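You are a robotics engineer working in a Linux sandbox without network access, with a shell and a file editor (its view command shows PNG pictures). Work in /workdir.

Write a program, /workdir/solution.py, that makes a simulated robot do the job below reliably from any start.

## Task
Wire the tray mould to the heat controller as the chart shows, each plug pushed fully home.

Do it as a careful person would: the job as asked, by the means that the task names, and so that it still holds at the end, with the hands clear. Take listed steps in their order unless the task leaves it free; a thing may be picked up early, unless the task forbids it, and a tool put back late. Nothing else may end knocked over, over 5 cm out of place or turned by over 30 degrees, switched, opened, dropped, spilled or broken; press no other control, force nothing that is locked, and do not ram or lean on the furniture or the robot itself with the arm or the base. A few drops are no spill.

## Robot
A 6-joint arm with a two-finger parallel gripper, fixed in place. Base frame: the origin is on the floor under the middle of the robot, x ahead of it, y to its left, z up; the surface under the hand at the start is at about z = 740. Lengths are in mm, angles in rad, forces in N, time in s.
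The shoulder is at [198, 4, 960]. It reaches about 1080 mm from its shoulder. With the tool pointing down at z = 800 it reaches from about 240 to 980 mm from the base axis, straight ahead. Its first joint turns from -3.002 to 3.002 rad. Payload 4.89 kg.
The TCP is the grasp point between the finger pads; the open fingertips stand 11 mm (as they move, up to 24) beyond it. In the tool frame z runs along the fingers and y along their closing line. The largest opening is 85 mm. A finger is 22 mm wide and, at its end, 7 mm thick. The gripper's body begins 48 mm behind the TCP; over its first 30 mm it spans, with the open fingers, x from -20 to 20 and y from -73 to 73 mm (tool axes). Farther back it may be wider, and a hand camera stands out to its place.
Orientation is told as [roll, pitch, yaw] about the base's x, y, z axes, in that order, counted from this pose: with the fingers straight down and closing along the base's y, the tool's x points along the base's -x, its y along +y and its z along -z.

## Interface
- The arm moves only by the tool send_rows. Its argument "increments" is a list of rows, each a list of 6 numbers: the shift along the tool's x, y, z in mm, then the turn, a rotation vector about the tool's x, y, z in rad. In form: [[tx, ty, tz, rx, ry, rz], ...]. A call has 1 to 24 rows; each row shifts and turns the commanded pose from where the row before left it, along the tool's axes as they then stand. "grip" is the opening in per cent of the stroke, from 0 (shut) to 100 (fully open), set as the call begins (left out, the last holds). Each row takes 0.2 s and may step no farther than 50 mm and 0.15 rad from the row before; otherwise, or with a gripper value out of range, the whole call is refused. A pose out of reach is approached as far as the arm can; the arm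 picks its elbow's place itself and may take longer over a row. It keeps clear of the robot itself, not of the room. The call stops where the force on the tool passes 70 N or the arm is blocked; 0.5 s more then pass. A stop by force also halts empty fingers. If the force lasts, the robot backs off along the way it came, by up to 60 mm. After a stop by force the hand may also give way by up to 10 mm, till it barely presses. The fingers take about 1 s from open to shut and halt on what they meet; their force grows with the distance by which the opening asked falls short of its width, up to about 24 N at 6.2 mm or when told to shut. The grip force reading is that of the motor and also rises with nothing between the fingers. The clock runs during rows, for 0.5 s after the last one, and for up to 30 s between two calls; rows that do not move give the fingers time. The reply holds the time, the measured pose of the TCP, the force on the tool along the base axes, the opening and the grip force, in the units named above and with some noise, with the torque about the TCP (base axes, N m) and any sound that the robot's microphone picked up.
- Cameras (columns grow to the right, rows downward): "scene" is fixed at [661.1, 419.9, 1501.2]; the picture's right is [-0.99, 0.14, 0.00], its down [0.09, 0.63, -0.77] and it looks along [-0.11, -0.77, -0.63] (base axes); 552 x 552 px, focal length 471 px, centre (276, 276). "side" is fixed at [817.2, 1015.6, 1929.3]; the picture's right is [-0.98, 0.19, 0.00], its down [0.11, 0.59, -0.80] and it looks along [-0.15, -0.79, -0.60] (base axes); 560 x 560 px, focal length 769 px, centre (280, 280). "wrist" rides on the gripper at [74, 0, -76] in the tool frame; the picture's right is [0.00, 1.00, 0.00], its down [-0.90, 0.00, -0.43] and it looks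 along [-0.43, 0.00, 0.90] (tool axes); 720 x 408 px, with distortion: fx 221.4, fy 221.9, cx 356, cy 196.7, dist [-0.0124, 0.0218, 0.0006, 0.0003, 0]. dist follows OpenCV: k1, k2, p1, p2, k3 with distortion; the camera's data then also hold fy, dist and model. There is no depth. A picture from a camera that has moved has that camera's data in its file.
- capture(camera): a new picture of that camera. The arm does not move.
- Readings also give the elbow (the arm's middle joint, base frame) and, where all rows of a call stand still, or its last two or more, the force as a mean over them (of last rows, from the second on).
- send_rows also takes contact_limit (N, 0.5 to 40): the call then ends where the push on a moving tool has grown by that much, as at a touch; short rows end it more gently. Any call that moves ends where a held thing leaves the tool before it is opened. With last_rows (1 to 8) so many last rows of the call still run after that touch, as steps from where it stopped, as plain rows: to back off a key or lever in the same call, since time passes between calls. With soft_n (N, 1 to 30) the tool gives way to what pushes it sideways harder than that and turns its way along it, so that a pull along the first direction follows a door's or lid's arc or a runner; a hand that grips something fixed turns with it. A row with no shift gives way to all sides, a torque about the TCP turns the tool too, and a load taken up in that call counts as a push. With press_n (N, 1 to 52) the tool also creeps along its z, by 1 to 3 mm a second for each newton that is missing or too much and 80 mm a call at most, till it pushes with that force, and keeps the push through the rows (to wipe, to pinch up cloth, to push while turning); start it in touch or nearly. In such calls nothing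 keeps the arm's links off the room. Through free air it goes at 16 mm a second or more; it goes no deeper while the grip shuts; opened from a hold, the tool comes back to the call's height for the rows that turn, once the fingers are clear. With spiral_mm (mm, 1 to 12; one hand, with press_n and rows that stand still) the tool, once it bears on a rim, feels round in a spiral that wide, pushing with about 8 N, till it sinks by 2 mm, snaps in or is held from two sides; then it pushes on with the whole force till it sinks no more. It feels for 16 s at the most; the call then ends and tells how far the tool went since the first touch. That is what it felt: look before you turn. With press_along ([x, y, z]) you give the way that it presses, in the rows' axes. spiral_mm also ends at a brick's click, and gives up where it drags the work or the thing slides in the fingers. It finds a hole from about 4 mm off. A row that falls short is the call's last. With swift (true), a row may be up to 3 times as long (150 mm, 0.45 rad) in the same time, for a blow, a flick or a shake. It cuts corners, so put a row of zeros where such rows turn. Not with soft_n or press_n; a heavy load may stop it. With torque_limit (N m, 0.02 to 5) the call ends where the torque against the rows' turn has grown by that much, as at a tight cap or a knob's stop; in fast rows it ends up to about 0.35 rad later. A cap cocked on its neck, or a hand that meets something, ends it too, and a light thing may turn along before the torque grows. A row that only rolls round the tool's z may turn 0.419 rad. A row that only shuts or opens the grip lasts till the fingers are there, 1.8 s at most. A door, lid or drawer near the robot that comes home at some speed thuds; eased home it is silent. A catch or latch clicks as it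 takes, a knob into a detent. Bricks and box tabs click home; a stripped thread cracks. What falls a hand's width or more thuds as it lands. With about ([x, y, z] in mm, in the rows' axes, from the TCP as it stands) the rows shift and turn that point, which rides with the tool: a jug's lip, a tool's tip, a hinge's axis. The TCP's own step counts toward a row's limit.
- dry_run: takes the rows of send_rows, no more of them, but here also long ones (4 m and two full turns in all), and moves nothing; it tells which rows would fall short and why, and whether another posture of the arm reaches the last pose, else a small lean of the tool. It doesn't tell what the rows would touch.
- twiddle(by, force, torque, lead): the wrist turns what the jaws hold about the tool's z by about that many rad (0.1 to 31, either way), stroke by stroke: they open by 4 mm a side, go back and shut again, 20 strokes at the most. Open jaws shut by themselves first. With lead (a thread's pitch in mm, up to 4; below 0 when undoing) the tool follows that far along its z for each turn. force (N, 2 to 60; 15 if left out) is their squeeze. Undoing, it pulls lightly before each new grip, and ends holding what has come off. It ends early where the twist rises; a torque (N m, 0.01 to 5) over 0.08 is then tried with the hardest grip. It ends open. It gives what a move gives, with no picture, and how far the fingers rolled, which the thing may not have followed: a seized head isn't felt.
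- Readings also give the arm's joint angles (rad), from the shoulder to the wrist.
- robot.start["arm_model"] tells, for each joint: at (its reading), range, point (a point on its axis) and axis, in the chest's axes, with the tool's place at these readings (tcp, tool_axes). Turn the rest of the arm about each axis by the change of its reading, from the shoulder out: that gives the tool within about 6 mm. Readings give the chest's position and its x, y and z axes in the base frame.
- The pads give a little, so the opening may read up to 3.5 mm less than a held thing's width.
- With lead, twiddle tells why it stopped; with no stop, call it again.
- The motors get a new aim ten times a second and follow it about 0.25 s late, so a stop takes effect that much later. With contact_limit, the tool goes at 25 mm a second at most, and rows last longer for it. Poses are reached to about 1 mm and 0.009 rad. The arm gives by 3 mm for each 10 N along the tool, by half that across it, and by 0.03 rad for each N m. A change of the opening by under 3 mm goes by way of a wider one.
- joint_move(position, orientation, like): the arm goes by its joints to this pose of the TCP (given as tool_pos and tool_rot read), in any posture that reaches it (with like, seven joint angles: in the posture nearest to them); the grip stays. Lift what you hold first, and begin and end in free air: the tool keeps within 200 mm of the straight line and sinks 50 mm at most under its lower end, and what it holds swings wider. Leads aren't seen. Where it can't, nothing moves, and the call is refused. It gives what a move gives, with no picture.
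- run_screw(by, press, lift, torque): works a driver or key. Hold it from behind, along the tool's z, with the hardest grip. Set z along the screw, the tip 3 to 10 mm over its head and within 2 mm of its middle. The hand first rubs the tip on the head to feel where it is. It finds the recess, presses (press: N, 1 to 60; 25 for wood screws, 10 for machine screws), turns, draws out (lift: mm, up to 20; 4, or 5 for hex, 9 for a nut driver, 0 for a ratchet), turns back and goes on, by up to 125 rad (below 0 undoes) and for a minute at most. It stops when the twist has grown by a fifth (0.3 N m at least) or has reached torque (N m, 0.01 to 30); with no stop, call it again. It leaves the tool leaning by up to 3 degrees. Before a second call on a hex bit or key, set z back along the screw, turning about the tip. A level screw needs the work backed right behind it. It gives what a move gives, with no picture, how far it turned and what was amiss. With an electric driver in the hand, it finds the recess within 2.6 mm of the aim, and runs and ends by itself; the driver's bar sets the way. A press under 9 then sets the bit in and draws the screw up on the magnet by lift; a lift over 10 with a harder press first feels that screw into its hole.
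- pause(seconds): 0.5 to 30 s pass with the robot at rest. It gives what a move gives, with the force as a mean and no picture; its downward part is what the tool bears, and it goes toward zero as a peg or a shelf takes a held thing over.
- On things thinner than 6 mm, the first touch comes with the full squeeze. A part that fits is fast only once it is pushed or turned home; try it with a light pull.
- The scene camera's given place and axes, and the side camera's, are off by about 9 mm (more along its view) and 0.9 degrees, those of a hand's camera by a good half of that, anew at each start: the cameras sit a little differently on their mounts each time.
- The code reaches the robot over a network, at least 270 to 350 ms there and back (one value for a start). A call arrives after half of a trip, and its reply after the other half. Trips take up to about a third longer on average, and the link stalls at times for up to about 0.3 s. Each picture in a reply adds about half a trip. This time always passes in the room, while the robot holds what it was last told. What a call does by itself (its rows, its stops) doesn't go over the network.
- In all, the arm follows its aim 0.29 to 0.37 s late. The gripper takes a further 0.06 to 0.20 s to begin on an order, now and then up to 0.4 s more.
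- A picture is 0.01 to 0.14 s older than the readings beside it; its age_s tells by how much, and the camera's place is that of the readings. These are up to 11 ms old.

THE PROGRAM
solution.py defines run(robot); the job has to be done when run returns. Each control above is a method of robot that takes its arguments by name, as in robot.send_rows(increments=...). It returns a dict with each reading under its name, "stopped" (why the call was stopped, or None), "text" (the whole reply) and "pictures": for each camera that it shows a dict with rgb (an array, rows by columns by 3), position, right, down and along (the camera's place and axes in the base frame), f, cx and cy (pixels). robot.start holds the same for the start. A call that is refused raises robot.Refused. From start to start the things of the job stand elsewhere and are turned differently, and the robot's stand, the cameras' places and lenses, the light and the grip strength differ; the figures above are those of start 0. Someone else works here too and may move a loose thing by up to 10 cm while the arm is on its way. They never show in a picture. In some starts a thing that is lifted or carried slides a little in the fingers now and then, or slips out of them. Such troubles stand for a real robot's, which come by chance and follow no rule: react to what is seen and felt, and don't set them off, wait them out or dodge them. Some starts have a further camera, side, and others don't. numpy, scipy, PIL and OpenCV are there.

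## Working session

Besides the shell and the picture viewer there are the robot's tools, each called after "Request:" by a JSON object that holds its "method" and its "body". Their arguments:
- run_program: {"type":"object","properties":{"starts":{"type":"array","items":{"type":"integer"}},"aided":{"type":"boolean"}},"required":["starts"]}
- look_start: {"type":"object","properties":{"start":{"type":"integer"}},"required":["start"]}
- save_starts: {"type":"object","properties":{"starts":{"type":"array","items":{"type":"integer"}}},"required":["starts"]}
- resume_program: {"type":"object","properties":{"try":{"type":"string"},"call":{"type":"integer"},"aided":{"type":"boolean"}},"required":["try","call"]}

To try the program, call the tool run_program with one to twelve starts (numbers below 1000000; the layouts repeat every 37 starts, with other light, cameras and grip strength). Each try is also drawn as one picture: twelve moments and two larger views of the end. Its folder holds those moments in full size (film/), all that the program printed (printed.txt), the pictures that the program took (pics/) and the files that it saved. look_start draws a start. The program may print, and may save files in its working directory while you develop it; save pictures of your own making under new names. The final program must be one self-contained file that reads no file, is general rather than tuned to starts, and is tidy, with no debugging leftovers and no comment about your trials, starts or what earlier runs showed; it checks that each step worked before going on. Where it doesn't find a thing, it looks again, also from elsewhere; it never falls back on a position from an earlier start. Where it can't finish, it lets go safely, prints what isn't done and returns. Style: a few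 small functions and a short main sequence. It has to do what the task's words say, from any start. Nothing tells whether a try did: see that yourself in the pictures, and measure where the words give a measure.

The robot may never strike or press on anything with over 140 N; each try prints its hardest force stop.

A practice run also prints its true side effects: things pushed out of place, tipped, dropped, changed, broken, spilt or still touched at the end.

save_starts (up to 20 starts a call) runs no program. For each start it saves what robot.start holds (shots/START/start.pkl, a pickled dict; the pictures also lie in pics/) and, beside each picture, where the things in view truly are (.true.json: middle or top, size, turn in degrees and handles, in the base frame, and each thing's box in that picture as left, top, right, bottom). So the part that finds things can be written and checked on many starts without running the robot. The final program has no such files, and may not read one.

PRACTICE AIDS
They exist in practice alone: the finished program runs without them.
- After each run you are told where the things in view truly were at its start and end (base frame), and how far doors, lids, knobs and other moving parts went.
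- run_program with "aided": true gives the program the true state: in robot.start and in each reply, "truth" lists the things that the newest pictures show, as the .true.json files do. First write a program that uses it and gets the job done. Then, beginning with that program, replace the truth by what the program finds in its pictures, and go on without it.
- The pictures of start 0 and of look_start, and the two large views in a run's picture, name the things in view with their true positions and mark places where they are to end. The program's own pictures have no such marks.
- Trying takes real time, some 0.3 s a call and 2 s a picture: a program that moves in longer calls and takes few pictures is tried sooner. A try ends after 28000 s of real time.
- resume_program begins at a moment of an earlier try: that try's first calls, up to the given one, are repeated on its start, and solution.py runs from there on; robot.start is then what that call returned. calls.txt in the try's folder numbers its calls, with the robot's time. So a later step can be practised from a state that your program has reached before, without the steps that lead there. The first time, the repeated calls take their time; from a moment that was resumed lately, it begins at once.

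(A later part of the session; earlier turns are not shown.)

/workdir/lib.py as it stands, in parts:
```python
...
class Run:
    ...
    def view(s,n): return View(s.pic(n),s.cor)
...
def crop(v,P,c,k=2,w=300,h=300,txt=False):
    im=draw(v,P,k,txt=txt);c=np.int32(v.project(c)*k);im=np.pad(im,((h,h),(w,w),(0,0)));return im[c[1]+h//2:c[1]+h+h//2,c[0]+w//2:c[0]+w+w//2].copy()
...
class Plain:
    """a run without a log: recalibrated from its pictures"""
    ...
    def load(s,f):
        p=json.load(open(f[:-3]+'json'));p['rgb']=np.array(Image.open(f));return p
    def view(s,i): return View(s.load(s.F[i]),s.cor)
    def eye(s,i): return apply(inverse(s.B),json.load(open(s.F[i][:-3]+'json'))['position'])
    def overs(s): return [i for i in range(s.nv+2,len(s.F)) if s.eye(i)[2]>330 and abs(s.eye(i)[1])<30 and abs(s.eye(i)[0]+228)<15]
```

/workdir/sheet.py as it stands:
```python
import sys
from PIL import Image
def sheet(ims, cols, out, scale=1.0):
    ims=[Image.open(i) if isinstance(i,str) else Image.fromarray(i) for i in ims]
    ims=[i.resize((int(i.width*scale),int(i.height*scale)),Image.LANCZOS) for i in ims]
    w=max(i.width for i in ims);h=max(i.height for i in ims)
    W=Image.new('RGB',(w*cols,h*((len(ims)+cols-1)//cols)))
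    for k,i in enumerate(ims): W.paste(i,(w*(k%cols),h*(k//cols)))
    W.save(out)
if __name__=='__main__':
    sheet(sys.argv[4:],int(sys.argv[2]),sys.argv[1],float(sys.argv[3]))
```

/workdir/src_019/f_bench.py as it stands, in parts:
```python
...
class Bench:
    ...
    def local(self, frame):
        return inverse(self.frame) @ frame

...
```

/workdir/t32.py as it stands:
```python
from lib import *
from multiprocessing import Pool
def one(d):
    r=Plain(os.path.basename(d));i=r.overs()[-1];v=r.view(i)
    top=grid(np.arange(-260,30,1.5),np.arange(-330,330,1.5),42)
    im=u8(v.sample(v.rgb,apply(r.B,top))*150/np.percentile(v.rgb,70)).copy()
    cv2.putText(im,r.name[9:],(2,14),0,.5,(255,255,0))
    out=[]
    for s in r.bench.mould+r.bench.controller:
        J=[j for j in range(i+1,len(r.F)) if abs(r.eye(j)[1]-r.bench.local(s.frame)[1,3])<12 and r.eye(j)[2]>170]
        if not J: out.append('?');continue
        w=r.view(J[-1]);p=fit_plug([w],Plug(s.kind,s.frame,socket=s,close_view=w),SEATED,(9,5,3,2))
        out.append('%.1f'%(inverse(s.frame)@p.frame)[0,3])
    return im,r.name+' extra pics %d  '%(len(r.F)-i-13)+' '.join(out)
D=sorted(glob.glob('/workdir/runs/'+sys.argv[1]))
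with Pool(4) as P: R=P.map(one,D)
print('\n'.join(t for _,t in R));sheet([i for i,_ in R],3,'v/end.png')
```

View /workdir/v/end.png

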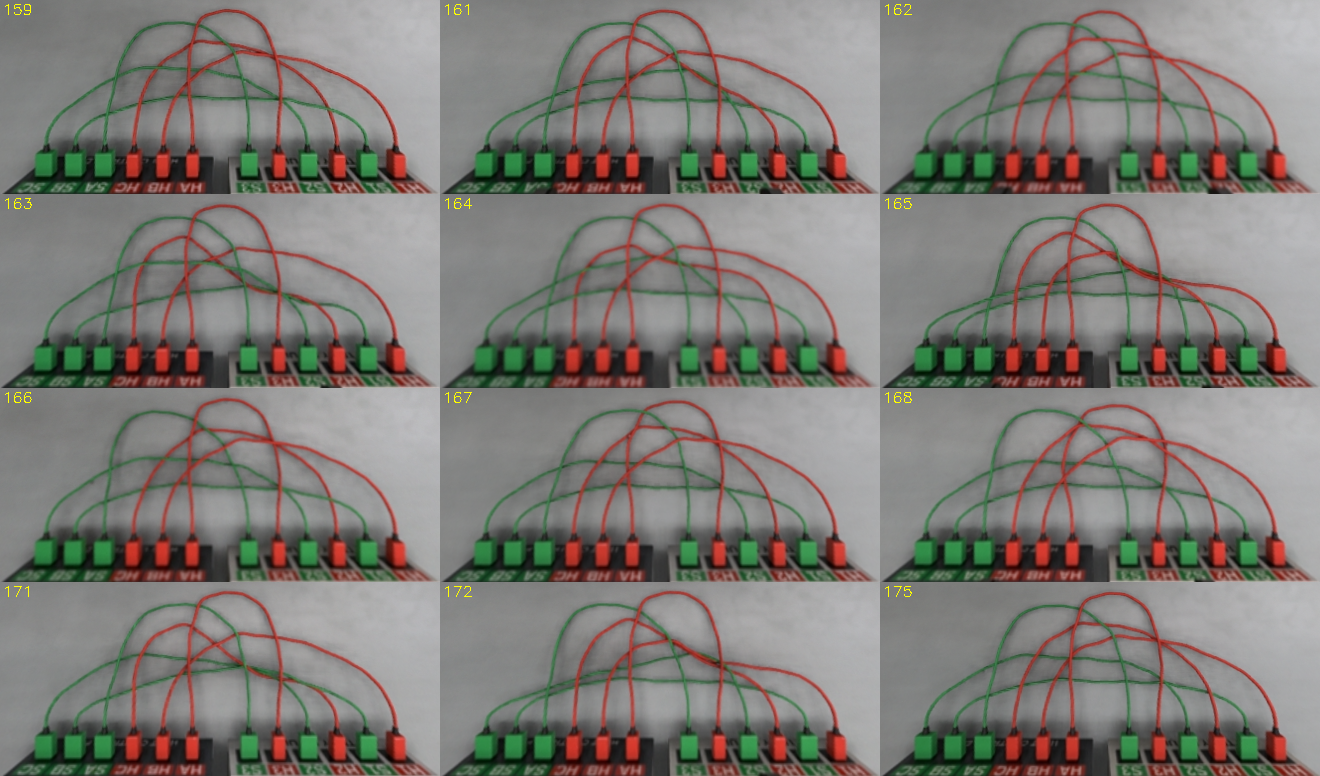

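Request:
{"method": "run_program", "body": {"starts": [176,177,180,181,183,184,173,179,182,170,160,178]}}

```text
start 176: the program ran to its end; ended at 845 s after 455 calls; force stops 0; side effects: none; picture: runs/022_start176/film.png
truly, at the start (base frame, mm): heater lead middle [486.0, -368.0, 744.0]; heater plug middle [696.0, -201.0, 749.0], turned -66.0 degrees; heater plug middle [337.0, -593.0, 749.0], turned 155.0 degrees; sensor lead middle [617.0, -340.0, 744.0]; sensor plug middle [792.0, -133.0, 746.0], turned -45.0 degrees; sensor plug middle [504.0, -583.0, 750.0], turned 169.0 degrees; heater lead middle [600.0, -504.0, 745.0]; heater plug middle [796.0, -318.0, 749.0], turned -37.0 degrees; heater plug middle [393.0, -679.0, 749.0], turned 141.0 degrees; sensor lead middle [653.0, -382.0, 743.0]; sensor plug middle [847.0, -188.0, 746.0], turned -45.0 degrees; sensor plug middle [460.0, -576.0, 746.0], turned 135.0 degrees; heater lead middle [666.0, -429.0, 744.0]; heater plug middle [858.0, -232.0, 749.0], turned -45.0 degrees; heater plug middle [487.0, -635.0, 749.0], turned 138.0 degrees; sensor lead middle [697.0, -458.0, 743.0]
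truly, at the end (base frame, mm): heater lead middle [641.0, -352.0, 759.0]; heater plug middle [785.0, -409.0, 782.0], turned -135.0 degrees; heater plug middle [695.0, -500.0, 782.0], turned -135.0 degrees; sensor lead middle [578.0, -422.0, 758.0]; sensor plug middle [754.0, -440.0, 782.0], turned -135.0 degrees; sensor plug middle [601.0, -593.0, 782.0], turned -135.0 degrees; heater lead middle [704.0, -329.0, 761.0]; heater plug middle [910.0, -285.0, 782.0], turned -135.0 degrees; heater plug middle [664.0, -531.0, 782.0], turned -135.0 degrees; sensor lead middle [606.0, -445.0, 763.0]; sensor plug middle [816.0, -378.0, 782.0], turned -135.0 degrees; sensor plug middle [539.0, -655.0, 782.0], turned -135.0 degrees; heater lead middle [651.0, -370.0, 756.0]; heater plug middle [847.0, -347.0, 782.0], turned -135.0 degrees; heater plug middle [632.0, -562.0, 782.0], turned -135.0 degrees; sensor lead middle [672.0, -416.0, 763.0]
All six leads are wired as the chart shows.

start 177: the program ran to its end; ended at 850 s after 449 calls; force stops 0; side effects: none; picture: runs/022_start177/film.png
truly, at the start (base frame, mm): heater lead middle [501.0, -215.0, 744.0]; heater plug middle [700.0, -28.0, 749.0], turned -46.0 degrees; heater plug middle [302.0, -404.0, 749.0], turned 134.0 degrees; sensor lead middle [527.0, -256.0, 743.0]; sensor plug middle [721.0, -62.0, 746.0], turned -45.0 degrees; sensor plug middle [334.0, -450.0, 746.0], turned 135.0 degrees; heater lead middle [416.0, -327.0, 745.0]; heater plug middle [583.0, -110.0, 749.0], turned -39.0 degrees; heater plug middle [238.0, -536.0, 749.0], turned 141.0 degrees; sensor lead middle [583.0, -309.0, 743.0]; sensor plug middle [778.0, -116.0, 746.0], turned -45.0 degrees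; sensor plug middle [381.0, -494.0, 746.0], turned 131.0 degrees; heater lead middle [510.0, -412.0, 744.0]; heater plug middle [718.0, -234.0, 749.0], turned -49.0 degrees; heater plug middle [302.0, -591.0, 749.0], turned 131.0 degrees; sensor lead middle [638.0, -367.0, 743.0]
truly, at the end (base frame, mm): heater lead middle [633.0, -256.0, 765.0]; heater plug middle [839.0, -214.0, 782.0], turned -135.0 degrees; heater plug middle [593.0, -460.0, 783.0], turned -135.0 degrees; sensor lead middle [513.0, -347.0, 758.0]; sensor plug middle [683.0, -369.0, 782.0], turned -135.0 degrees; sensor plug middle [530.0, -522.0, 782.0], turned -135.0 degrees; heater lead middle [563.0, -291.0, 759.0]; heater plug middle [714.0, -338.0, 783.0], turned -136.0 degrees; heater plug middle [624.0, -429.0, 782.0], turned -135.0 degrees; sensor lead middle [547.0, -370.0, 758.0]; sensor plug middle [745.0, -307.0, 782.0], turned -135.0 degrees; sensor plug middle [468.0, -584.0, 782.0], turned -135.0 degrees; heater lead middle [572.0, -318.0, 758.0]; heater plug middle [777.0, -276.0, 782.0], turned -135.0 degrees; heater plug middle [562.0, -491.0, 782.0], turned -135.0 degrees; sensor lead middle [603.0, -348.0, 757.0]
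All six leads are wired as the chart shows.

start 180: the program ran to its end; ended at 771 s after 414 calls; force stops 0; side effects: none; picture: runs/022_start180/film.png
truly, at the start (base frame, mm): heater lead middle [484.0, -396.0, 745.0]; heater plug middle [636.0, -168.0, 749.0], turned -41.0 degrees; heater plug middle [335.0, -626.0, 749.0], turned 144.0 degrees; sensor lead middle [563.0, -291.0, 743.0]; sensor plug middle [757.0, -98.0, 746.0], turned -45.0 degrees; sensor plug middle [369.0, -485.0, 746.0], turned 135.0 degrees; heater lead middle [575.0, -337.0, 744.0]; heater plug middle [768.0, -142.0, 749.0], turned -45.0 degrees; heater plug middle [380.0, -531.0, 749.0], turned 132.0 degrees; sensor lead middle [618.0, -347.0, 743.0]; sensor plug middle [812.0, -153.0, 746.0], turned -45.0 degrees; sensor plug middle [424.0, -540.0, 746.0], turned 135.0 degrees; heater lead middle [570.0, -473.0, 744.0]; heater plug middle [759.0, -274.0, 749.0], turned -44.0 degrees; heater plug middle [380.0, -672.0, 749.0], turned 136.0 degrees; sensor lead middle [694.0, -395.0, 743.0]
truly, at the end (base frame, mm): heater lead middle [667.0, -293.0, 764.0]; heater plug middle [874.0, -249.0, 782.0], turned -135.0 degrees; heater plug middle [628.0, -495.0, 782.0], turned -135.0 degrees; sensor lead middle [554.0, -378.0, 760.0]; sensor plug middle [718.0, -404.0, 782.0], turned -135.0 degrees; sensor plug middle [566.0, -557.0, 782.0], turned -135.0 degrees; heater lead middle [615.0, -333.0, 758.0]; heater plug middle [812.0, -311.0, 782.0], turned -135.0 degrees; heater plug middle [597.0, -526.0, 782.0], turned -135.0 degrees; sensor lead middle [574.0, -411.0, 757.0]; sensor plug middle [781.0, -342.0, 782.0], turned -135.0 degrees;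 sensor plug middle [503.0, -619.0, 782.0], turned -135.0 degrees; heater lead middle [592.0, -335.0, 758.0]; heater plug middle [750.0, -374.0, 782.0], turned -135.0 degrees; heater plug middle [659.0, -464.0, 782.0], turned -135.0 degrees; sensor lead middle [638.0, -383.0, 757.0]
All six leads are wired as the chart shows.

start 181: the program ran to its end; ended at 941 s after 497 calls; force stops 0; side effects: none; picture: runs/022_start181/film.png
truly, at the start (base frame, mm): heater lead middle [458.0, -213.0, 744.0]; heater plug middle [641.0, -9.0, 749.0], turned -38.0 degrees; heater plug middle [263.0, -405.0, 749.0], turned 134.0 degrees; sensor lead middle [567.0, -130.0, 743.0]; sensor plug middle [750.0, 75.0, 746.0], turned -40.0 degrees; sensor plug middle [384.0, -334.0, 746.0], turned 139.0 degrees; heater lead middle [640.0, -170.0, 744.0]; heater plug middle [849.0, 8.0, 749.0], turned -50.0 degrees; heater plug middle [431.0, -348.0, 749.0], turned 130.0 degrees; sensor lead middle [603.0, -358.0, 743.0]; sensor plug middle [793.0, -163.0, 748.0], turned -48.0 degrees; sensor plug middle [406.0, -548.0, 746.0], turned 136.0 degrees; heater lead middle [526.0, -353.0, 744.0]; heater plug middle [711.0, -151.0, 749.0], turned -42.0 degrees; heater plug middle [341.0, -556.0, 749.0], turned 138.0 degrees; sensor lead middle [683.0, -257.0, 743.0]
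truly, at the end (base frame, mm): heater lead middle [567.0, -214.0, 760.0]; heater plug middle [715.0, -268.0, 782.0], turned -135.0 degrees; heater plug middle [624.0, -358.0, 782.0], turned -135.0 degrees; sensor lead middle [508.0, -280.0, 759.0]; sensor plug middle [683.0, -298.0, 782.0], turned -135.0 degrees; sensor plug middle [530.0, -451.0, 782.0], turned -135.0 degrees; heater lead middle [635.0, -186.0, 759.0]; heater plug middle [839.0, -143.0, 782.0], turned -135.0 degrees; heater plug middle [593.0, -389.0, 782.0], turned -135.0 degrees; sensor lead middle [538.0, -307.0, 758.0]; sensor plug middle [745.0, -236.0, 782.0], turned -135.0 degrees; sensor plug middle [468.0, -513.0, 782.0], turned -135.0 degrees; heater lead middle [574.0, -256.0, 759.0]; heater plug middle [777.0, -205.0, 782.0], turned 170.0 degrees; heater plug middle [562.0, -420.0, 782.0], turned -135.0 degrees; sensor lead middle [598.0, -276.0, 766.0]
Looking again, since a plug slipped from the fingers.
Looking again, since a plug slipped from the fingers.
All six leads are wired as the chart shows.

start 183: the program ran to its end; ended at 947 s after 502 calls; force stops 0; side effects: none; picture: runs/022_start183/film.png
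truly, at the start (base frame, mm): heater lead middle [450.0, -294.0, 744.0]; heater plug middle [636.0, -93.0, 749.0], turned -42.0 degrees; heater plug middle [268.0, -499.0, 749.0], turned 138.0 degrees; sensor lead middle [570.0, -206.0, 743.0]; sensor plug middle [758.0, -8.0, 746.0], turned -45.0 degrees; sensor plug middle [405.0, -422.0, 749.0], turned 147.0 degrees; heater lead middle [501.0, -349.0, 744.0]; heater plug middle [695.0, -155.0, 749.0], turned -45.0 degrees; heater plug middle [307.0, -543.0, 749.0], turned 135.0 degrees; sensor lead middle [583.0, -311.0, 743.0]; sensor plug middle [776.0, -118.0, 746.0], turned -45.0 degrees; sensor plug middle [389.0, -505.0, 746.0], turned 135.0 degrees; heater lead middle [587.0, -412.0, 744.0]; heater plug middle [796.0, -233.0, 749.0], turned -49.0 degrees; heater plug middle [379.0, -591.0, 749.0], turned 131.0 degrees; sensor lead middle [692.0, -342.0, 743.0]
truly, at the end (base frame, mm): heater lead middle [569.0, -283.0, 760.0]; heater plug middle [714.0, -338.0, 782.0], turned -135.0 degrees; heater plug middle [624.0, -429.0, 782.0], turned -135.0 degrees; sensor lead middle [513.0, -348.0, 759.0]; sensor plug middle [683.0, -369.0, 782.0], turned -135.0 degrees; sensor plug middle [530.0, -522.0, 782.0], turned -135.0 degrees; heater lead middle [633.0, -259.0, 760.0]; heater plug middle [839.0, -214.0, 782.0], turned -135.0 degrees; heater plug middle [593.0, -460.0, 782.0], turned -135.0 degrees; sensor lead middle [536.0, -375.0, 763.0]; sensor plug middle [745.0, -307.0, 782.0], turned -135.0 degrees; sensor plug middle [468.0, -584.0, 782.0], turned -135.0 degrees; heater lead middle [576.0, -310.0, 756.0]; heater plug middle [777.0, -276.0, 782.0], turned -135.0 degrees; heater plug middle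 [562.0, -491.0, 782.0], turned -135.0 degrees; sensor lead middle [604.0, -347.0, 767.0]
All six leads are wired as the chart shows.

start 184: the program ran to its end; ended at 878 s after 447 calls; force stops 0; side effects: none; picture: runs/022_start184/film.png
truly, at the start (base frame, mm): heater lead middle [582.0, -326.0, 744.0]; heater plug middle [772.0, -128.0, 749.0], turned -44.0 degrees; heater plug middle [391.0, -523.0, 749.0], turned 136.0 degrees; sensor lead middle [645.0, -352.0, 743.0]; sensor plug middle [838.0, -158.0, 746.0], turned -45.0 degrees; sensor plug middle [452.0, -547.0, 746.0], turned 135.0 degrees; heater lead middle [644.0, -406.0, 744.0]; heater plug middle [838.0, -212.0, 749.0], turned -45.0 degrees; heater plug middle [450.0, -601.0, 749.0], turned 135.0 degrees; sensor lead middle [688.0, -416.0, 744.0]; sensor plug middle [882.0, -224.0, 746.0], turned -45.0 degrees; sensor plug middle [495.0, -610.0, 746.0], turned 138.0 degrees; heater lead middle [716.0, -502.0, 744.0]; heater plug middle [922.0, -321.0, 749.0], turned -46.0 degrees; heater plug middle [509.0, -684.0, 749.0], turned 131.0 degrees; sensor lead middle [601.0, -525.0, 743.0]
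truly, at the end (base frame, mm): heater lead middle [670.0, -394.0, 760.0]; heater plug middle [821.0, -444.0, 782.0], turned -135.0 degrees; heater plug middle [730.0, -535.0, 782.0], turned -135.0 degrees; sensor lead middle [619.0, -453.0, 757.0]; sensor plug middle [789.0, -475.0, 782.0], turned -135.0 degrees; sensor plug middle [636.0, -628.0, 782.0], turned -135.0 degrees; heater lead middle [740.0, -364.0, 758.0]; heater plug middle [945.0, -320.0, 782.0], turned -135.0 degrees; heater plug middle [699.0, -566.0, 782.0], turned -135.0 degrees; sensor lead middle [704.0, -447.0, 762.0]; sensor plug middle [913.0, -351.0, 782.0], turned -134.0 degrees; sensor plug middle [605.0, -659.0, 782.0], turned -135.0 degrees; heater lead middle [682.0, -433.0, 759.0]; heater plug middle [883.0, -382.0, 782.0], turned -135.0 degrees; heater plug middle [668.0, -597.0, 782.0], turned -135.0 degrees; sensor lead middle [643.0, -486.0, 756.0]
Looking again, since something is in the fingers' way.
All six leads are wired as the chart shows.

start 173: the program ran to its end; ended at 879 s after 466 calls; force stops 0; side effects: none; picture: runs/022_start173/film.png
truly, at the start (base frame, mm): heater lead middle [457.0, -246.0, 744.0]; heater plug middle [659.0, -60.0, 749.0], turned -47.0 degrees; heater plug middle [256.0, -433.0, 749.0], turned 134.0 degrees; sensor lead middle [492.0, -291.0, 743.0]; sensor plug middle [686.0, -98.0, 746.0], turned -45.0 degrees; sensor plug middle [298.0, -485.0, 746.0], turned 135.0 degrees; heater lead middle [458.0, -360.0, 744.0]; heater plug middle [659.0, -173.0, 749.0], turned -47.0 degrees; heater plug middle [258.0, -547.0, 749.0], turned 133.0 degrees; sensor lead middle [542.0, -336.0, 743.0]; sensor plug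 middle [741.0, -153.0, 746.0], turned -45.0 degrees; sensor plug middle [304.0, -428.0, 747.0], turned 82.0 degrees; heater lead middle [505.0, -414.0, 744.0]; heater plug middle [704.0, -225.0, 749.0], turned -47.0 degrees; heater plug middle [304.0, -600.0, 749.0], turned 128.0 degrees; sensor lead middle [582.0, -440.0, 743.0]
truly, at the end (base frame, mm): heater lead middle [597.0, -292.0, 765.0]; heater plug middle [804.0, -249.0, 782.0], turned -135.0 degrees; heater plug middle [557.0, -495.0, 782.0], turned -135.0 degrees; sensor lead middle [476.0, -384.0, 759.0]; sensor plug middle [648.0, -405.0, 782.0], turned -135.0 degrees; sensor plug middle [495.0, -557.0, 782.0], turned -135.0 degrees; heater lead middle [543.0, -334.0, 758.0]; heater plug middle [741.0, -312.0, 782.0], turned -135.0 degrees; heater plug middle [526.0, -526.0, 782.0], turned -135.0 degrees; sensor lead middle [504.0, -411.0, 757.0]; sensor plug middle [710.0, -342.0, 782.0], turned -135.0 degrees; sensor plug middle [433.0, -620.0, 782.0], turned -135.0 degrees; heater lead middle [529.0, -324.0, 758.0]; heater plug middle [679.0, -374.0, 782.0], turned -135.0 degrees; heater plug middle [589.0, -464.0, 782.0], turned -135.0 degrees; sensor lead middle [568.0, -384.0, 756.0]
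All six leads are wired as the chart shows.

start 179: the program ran to its end; ended at 883 s after 452 calls; force stops 0; side effects: none; picture: runs/022_start179/film.png
truly, at the start (base frame, mm): heater lead middle [572.0, -362.0, 744.0]; heater plug middle [759.0, -161.0, 749.0], turned -43.0 degrees; heater plug middle [385.0, -563.0, 749.0], turned 137.0 degrees; sensor lead middle [667.0, -308.0, 743.0]; sensor plug middle [853.0, -106.0, 746.0], turned -43.0 degrees; sensor plug middle [481.0, -509.0, 746.0], turned 137.0 degrees; heater lead middle [622.0, -438.0, 744.0]; heater plug middle [819.0, -248.0, 749.0], turned -46.0 degrees; heater plug middle [425.0, -629.0, 749.0], turned 134.0 degrees; sensor lead middle [751.0, -385.0, 743.0]; sensor plug middle [953.0, -198.0, 746.0], turned -48.0 degrees; sensor plug middle [550.0, -571.0, 746.0], turned 133.0 degrees; heater lead middle [710.0, -450.0, 744.0]; heater plug middle [917.0, -271.0, 749.0], turned -56.0 degrees; heater plug middle [520.0, -649.0, 749.0], turned 137.0 degrees; sensor lead middle [663.0, -533.0, 743.0]
truly, at the end (base frame, mm): heater lead middle [670.0, -395.0, 760.0]; heater plug middle [821.0, -444.0, 782.0], turned -135.0 degrees; heater plug middle [730.0, -535.0, 782.0], turned -135.0 degrees; sensor lead middle [618.0, -453.0, 758.0]; sensor plug middle [789.0, -475.0, 782.0], turned -135.0 degrees; sensor plug middle [636.0, -628.0, 782.0], turned -135.0 degrees; heater lead middle [684.0, -405.0, 758.0]; heater plug middle [883.0, -382.0, 782.0], turned -135.0 degrees; heater plug middle [668.0, -597.0, 781.0], turned -135.0 degrees; sensor lead middle [708.0, -448.0, 760.0]; sensor plug middle [914.0, -351.0, 782.0], turned -135.0 degrees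; sensor plug middle [605.0, -659.0, 782.0], turned -135.0 degrees; heater lead middle [741.0, -390.0, 758.0]; heater plug middle [945.0, -320.0, 782.0], turned -135.0 degrees; heater plug middle [699.0, -566.0, 782.0], turned -135.0 degrees; sensor lead middle [644.0, -491.0, 755.0]
All six leads are wired as the chart shows.

start 182: the program ran to its end; ended at 912 s after 480 calls; force stops 0; side effects: none; picture: runs/022_start182/film.png
truly, at the start (base frame, mm): heater lead middle [491.0, -358.0, 744.0]; heater plug middle [694.0, -174.0, 749.0], turned -48.0 degrees; heater plug middle [287.0, -542.0, 749.0], turned 132.0 degrees; sensor lead middle [487.0, -497.0, 743.0]; sensor plug middle [653.0, -281.0, 746.0], turned -44.0 degrees; sensor plug middle [320.0, -714.0, 746.0], turned 143.0 degrees; heater lead middle [525.0, -413.0, 745.0]; heater plug middle [739.0, -243.0, 749.0], turned -45.0 degrees; heater plug middle [315.0, -588.0, 749.0], turned 129.0 degrees; sensor lead middle [689.0, -408.0, 743.0]; sensor plug middle [924.0, -269.0, 746.0], turned -55.0 degrees; sensor plug middle [462.0, -556.0, 746.0], turned 129.0 degrees; heater lead middle [587.0, -478.0, 745.0]; heater plug middle [781.0, -284.0, 749.0], turned -45.0 degrees; heater plug middle [383.0, -660.0, 749.0], turned 127.0 degrees; sensor lead middle [635.0, -504.0, 744.0]
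truly, at the end (base frame, mm): heater lead middle [566.0, -427.0, 760.0]; heater plug middle [714.0, -480.0, 782.0], turned -135.0 degrees; heater plug middle [624.0, -570.0, 782.0], turned -135.0 degrees; sensor lead middle [508.0, -493.0, 759.0]; sensor plug middle [683.0, -510.0, 782.0], turned -135.0 degrees; sensor plug middle [530.0, -663.0, 782.0], turned -135.0 degrees; heater lead middle [633.0, -401.0, 759.0]; heater plug middle [839.0, -355.0, 782.0], turned -135.0 degrees; heater plug middle [593.0, -601.0, 782.0], turned -135.0 degrees; sensor lead middle [597.0, -480.0, 767.0]; sensor plug middle [808.0, -386.0, 782.0], turned -135.0 degrees; sensor plug middle [499.0, -694.0, 782.0], turned -135.0 degrees; heater lead middle [577.0, -460.0, 759.0]; heater plug middle [777.0, -418.0, 782.0], turned -135.0 degrees; heater plug middle [562.0, -633.0, 782.0], turned -135.0 degrees; sensor lead middle [541.0, -518.0, 757.0]
All six leads are wired as the chart shows.

start 170: the program ran to its end; ended at 862 s after 434 calls; force stops 0; side effects: none; picture: runs/022_start170/film.png
truly, at the start (base frame, mm): heater lead middle [496.0, -201.0, 744.0]; heater plug middle [686.0, -3.0, 749.0], turned -44.0 degrees; heater plug middle [306.0, -400.0, 749.0], turned 138.0 degrees; sensor lead middle [654.0, -203.0, 743.0]; sensor plug middle [875.0, -42.0, 746.0], turned -53.0 degrees; sensor plug middle [432.0, -363.0, 747.0], turned 124.0 degrees; heater lead middle [581.0, -236.0, 744.0]; heater plug middle [776.0, -43.0, 749.0], turned -44.0 degrees; heater plug middle [390.0, -431.0, 749.0], turned 132.0 degrees; sensor lead middle [627.0, -271.0, 746.0]; sensor plug middle [855.0, -124.0, 746.0], turned 120.0 degrees;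 sensor plug middle [389.0, -347.0, 752.0], turned -115.0 degrees; heater lead middle [578.0, -320.0, 746.0]; heater plug middle [785.0, -141.0, 749.0], turned -46.0 degrees; heater plug middle [371.0, -499.0, 749.0], turned 133.0 degrees; sensor lead middle [552.0, -357.0, 744.0]
truly, at the end (base frame, mm): heater lead middle [602.0, -250.0, 759.0]; heater plug middle [750.0, -303.0, 782.0], turned -135.0 degrees; heater plug middle [659.0, -394.0, 782.0], turned -135.0 degrees; sensor lead middle [569.0, -301.0, 758.0]; sensor plug middle [719.0, -334.0, 782.0], turned -135.0 degrees; sensor plug middle [566.0, -487.0, 782.0], turned -135.0 degrees; heater lead middle [617.0, -260.0, 758.0]; heater plug middle [812.0, -241.0, 782.0], turned -135.0 degrees; heater plug middle [597.0, -456.0, 782.0], turned -135.0 degrees; sensor lead middle [640.0, -307.0, 759.0]; sensor plug middle [843.0, -209.0, 782.0], turned 45.0 degrees; sensor plug middle [535.0, -518.0, 782.0], turned 45.0 degrees; heater lead middle [667.0, -248.0, 759.0]; heater plug middle [874.0, -179.0, 782.0], turned -135.0 degrees; heater plug middle [628.0, -425.0, 782.0], turned -135.0 degrees; sensor lead middle [573.0, -341.0, 757.0]
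Looking again, since a plug slipped from the fingers.
Looking again, since a plug slipped from the fingers.
All six leads are wired as the chart shows.

start 160: the program ran to its end; ended at 962 s after 518 calls; force stops 0; side effects: none; picture: runs/022_start160/film.png
truly, at the start (base frame, mm): heater lead middle [461.0, -476.0, 745.0]; heater plug middle [657.0, -287.0, 749.0], turned -46.0 degrees; heater plug middle [316.0, -700.0, 749.0], turned 161.0 degrees; sensor lead middle [648.0, -391.0, 744.0]; sensor plug middle [810.0, -185.0, 746.0], turned -43.0 degrees; sensor plug middle [657.0, -589.0, 750.0], turned -113.0 degrees; heater lead middle [533.0, -450.0, 745.0]; heater plug middle [748.0, -289.0, 749.0], turned -40.0 degrees; heater plug middle [319.0, -610.0, 749.0], turned 142.0 degrees; sensor lead middle [731.0, -410.0, 743.0]; sensor plug middle [940.0, -233.0, 746.0], turned -50.0 degrees; sensor plug middle [521.0, -586.0, 746.0], turned 130.0 degrees; heater lead middle [646.0, -614.0, 744.0]; heater plug middle [836.0, -417.0, 749.0], turned -45.0 degrees; heater plug middle [450.0, -806.0, 749.0], turned 135.0 degrees; sensor lead middle [709.0, -508.0, 743.0]
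truly, at the end (base frame, mm): heater lead middle [702.0, -401.0, 763.0]; heater plug middle [910.0, -355.0, 782.0], turned -135.0 degrees; heater plug middle [664.0, -601.0, 782.0], turned -135.0 degrees; sensor lead middle [599.0, -477.0, 760.0]; sensor plug middle [754.0, -510.0, 782.0], turned -135.0 degrees; sensor plug middle [601.0, -663.0, 782.0], turned -135.0 degrees; heater lead middle [638.0, -427.0, 760.0]; heater plug middle [785.0, -480.0, 782.0], turned -135.0 degrees; heater plug middle [695.0, -570.0, 782.0], turned -135.0 degrees; sensor lead middle [625.0, -517.0, 756.0]; sensor plug middle [816.0, -448.0, 782.0], turned -135.0 degrees; sensor plug middle [539.0, -726.0, 782.0], turned -135.0 degrees; heater lead middle [650.0, -440.0, 758.0]; heater plug middle [847.0, -417.0, 782.0], turned -135.0 degrees; heater plug middle [632.0, -632.0, 782.0], turned -135.0 degrees; sensor lead middle [674.0, -491.0, 755.0]
All six leads are wired as the chart shows.

start 178: the program ran to its end; ended at 1093 s after 589 calls; force stops 0; side effects: none; picture: runs/022_start178/film.png
truly, at the start (base frame, mm): heater lead middle [509.0, -478.0, 745.0]; heater plug middle [711.0, -294.0, 749.0], turned -42.0 degrees; heater plug middle [312.0, -667.0, 749.0], turned 137.0 degrees; sensor lead middle [592.0, -318.0, 743.0]; sensor plug middle [783.0, -121.0, 746.0], turned -44.0 degrees; sensor plug middle [402.0, -515.0, 746.0], turned 136.0 degrees; heater lead middle [571.0, -397.0, 744.0]; heater plug middle [767.0, -205.0, 749.0], turned -45.0 degrees; heater plug middle [368.0, -579.0, 749.0], turned 121.0 degrees; sensor lead middle [730.0, -379.0, 743.0]; sensor plug middle [962.0, -239.0, 746.0], turned -58.0 degrees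; sensor plug middle [505.0, -529.0, 746.0], turned 132.0 degrees; heater lead middle [611.0, -467.0, 745.0]; heater plug middle [809.0, -279.0, 749.0], turned -56.0 degrees; heater plug middle [411.0, -654.0, 749.0], turned 133.0 degrees; sensor lead middle [658.0, -470.0, 747.0]
truly, at the end (base frame, mm): heater lead middle [615.0, -403.0, 759.0]; heater plug middle [812.0, -382.0, 782.0], turned -135.0 degrees; heater plug middle [597.0, -597.0, 782.0], turned -135.0 degrees; sensor lead middle [544.0, -457.0, 758.0]; sensor plug middle [718.0, -475.0, 782.0], turned -135.0 degrees; sensor plug middle [565.0, -628.0, 782.0], turned -135.0 degrees; heater lead middle [669.0, -364.0, 758.0]; heater plug middle [874.0, -320.0, 782.0], turned -135.0 degrees; heater plug middle [628.0, -566.0, 782.0], turned -135.0 degrees; sensor lead middle [634.0, -450.0, 758.0]; sensor plug middle [843.0, -351.0, 782.0], turned -135.0 degrees; sensor plug middle [534.0, -659.0, 782.0], turned -135.0 degrees; heater lead middle [650.0, -450.0, 761.0]; heater plug middle [750.0, -444.0, 782.0], turned -135.0 degrees; heater plug middle [659.0, -535.0, 782.0], turned -135.0 degrees; sensor lead middle [590.0, -485.0, 756.0]
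Looking again, since a plug slid in the fingers.
Looking again, since something is in the fingers' way.
Looking again, since a plug slid in the fingers.
Looking again, since a plug slipped from the fingers.
All six leads are wired as the chart shows.
```

```bash
cd /workdir && python t32.py '022_*' && python - <<'E'
from lib import *
ims=[]
for name,socks in (('022_start181',['H2','H3']),('022_start170',['S1','SB'])):
    r=Plain(name);i=r.overs()[-1]
    for s in r.bench.sockets:
        if s.name in socks:
            J=[j for j in range(i+1,len(r.F)) if abs(r.eye(j)[1]-r.bench.local(s.frame)[1,3])<12 and r.eye(j)[2]>170]
            im=crop(r.view(J[-1]),[],s.frame[:3,3],3,330,260);cv2.putText(im,name[9:]+' '+s.name,(2,14),0,.5,(255,255,0));ims.append(im)
sheet(ims,4,'v/a.png')
E
```

```text
022_start160 extra pics 0  0.5 0.5 -0.0 0.4 -0.3 0.7 0.2 0.3 0.2 0.2 0.3 0.8
022_start170 extra pics 0  -0.1 0.1 -0.3 0.1 -0.1 0.3 0.2 -0.1 0.1 0.1 0.5 0.4
022_start173 extra pics 0  0.3 0.7 0.2 0.7 0.0 0.3 0.7 0.2 -0.1 0.5 0.3 0.1
022_start176 extra pics 0  0.4 0.4 -0.1 0.9 0.5 1.2 0.7 1.0 0.6 0.4 0.7 0.5
022_start177 extra pics 2  -0.1 0.3 0.0 -0.1 -1.4 -0.0 0.1 -0.5 -0.0 -0.1 0.2 0.3
022_start178 extra pics 1  0.1 0.1 -0.1 0.2 -1.0 0.6 0.3 0.2 -0.0 0.3 0.3 0.5
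022_start179 extra pics 0  ? ? ? ? ? 0.0 ? ? 0.0 ? -6.7 ?
022_start180 extra pics 0  0.0 0.5 -0.0 0.4 0.2 0.1 0.2 0.2 -0.0 0.5 0.3 0.4
022_start181 extra pics 1  -0.8 0.3 0.1 0.1 -0.0 -0.1 -0.2 -0.0 0.0 -0.0 0.2 -0.1
022_start182 extra pics 0  0.6 0.5 0.2 0.7 0.7 0.7 0.5 0.5 0.4 0.7 0.7 0.6
022_start183 extra pics 0  0.3 0.5 0.2 0.6 0.2 0.6 0.2 0.1 -0.2 0.4 0.3 0.8
022_start184 extra pics 2  -0.2 -0.5 -0.1 0.3 -0.1 -0.5 0.1 0.0 -0.4 -0.1 0.2 0.3
```

View /workdir/v/end.png

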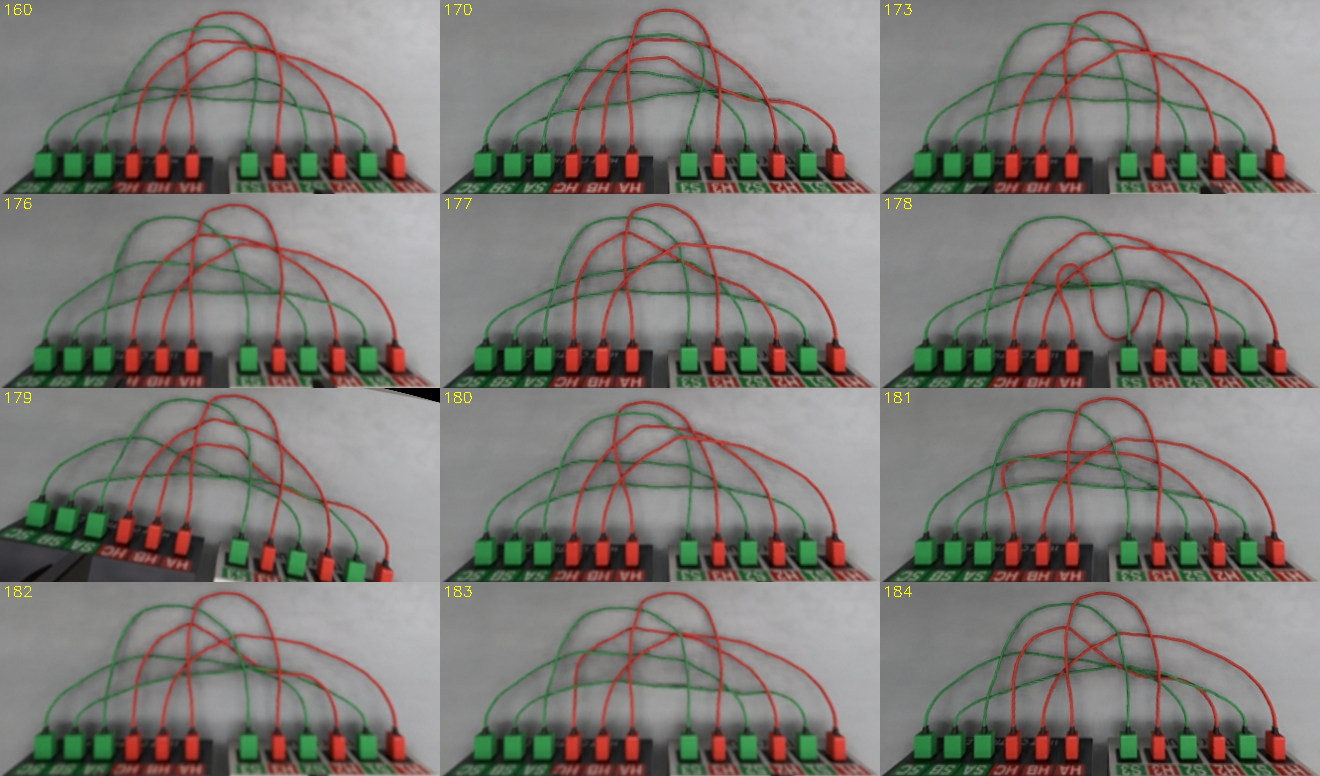

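View /workdir/v/a.png

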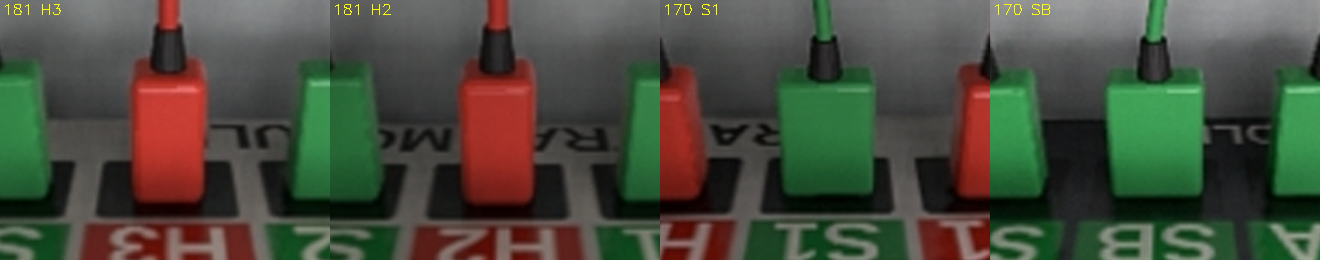

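```bash
cd /workdir && python - <<'E'
from lib import *
r=Plain('022_start179');print(r.nv,r.good,[os.path.basename(f) for f in r.first])
print([np.round(json.load(open(f[:-3]+'json'))['position'][2]) for f in r.F[:24]])
ims=[]
for f,n in zip(r.F[-12:],'SC SB SA HC HB HA S3 H3 S2 H2 S1 H1'.split()):
    im=cv2.resize(np.array(Image.open(f))[105:205,310:400],None,fx=2.3,fy=2.3,interpolation=cv2.INTER_CUBIC);cv2.putText(im,n,(2,14),0,.5,(255,255,0));ims.append(im)
sheet(ims,6,'v/a.png')
E
```

```text
16 [48, 0] ['000_scene.png', '000_wrist.png', '000_side.png']
[np.float64(994.0), np.float64(884.0), np.float64(887.0), np.float64(888.0), np.float64(933.0), np.float64(924.0), np.float64(934.0), np.float64(888.0), np.float64(907.0), np.float64(882.0), np.float64(887.0), np.float64(889.0), np.float64(934.0), np.float64(924.0), np.float64(934.0), np.float64(889.0), np.float64(905.0), np.float64(951.0), np.float64(1095.0), np.float64(933.0), np.float64(853.0), np.float64(859.0), np.float64(1096.0), np.float64(930.0)]
```

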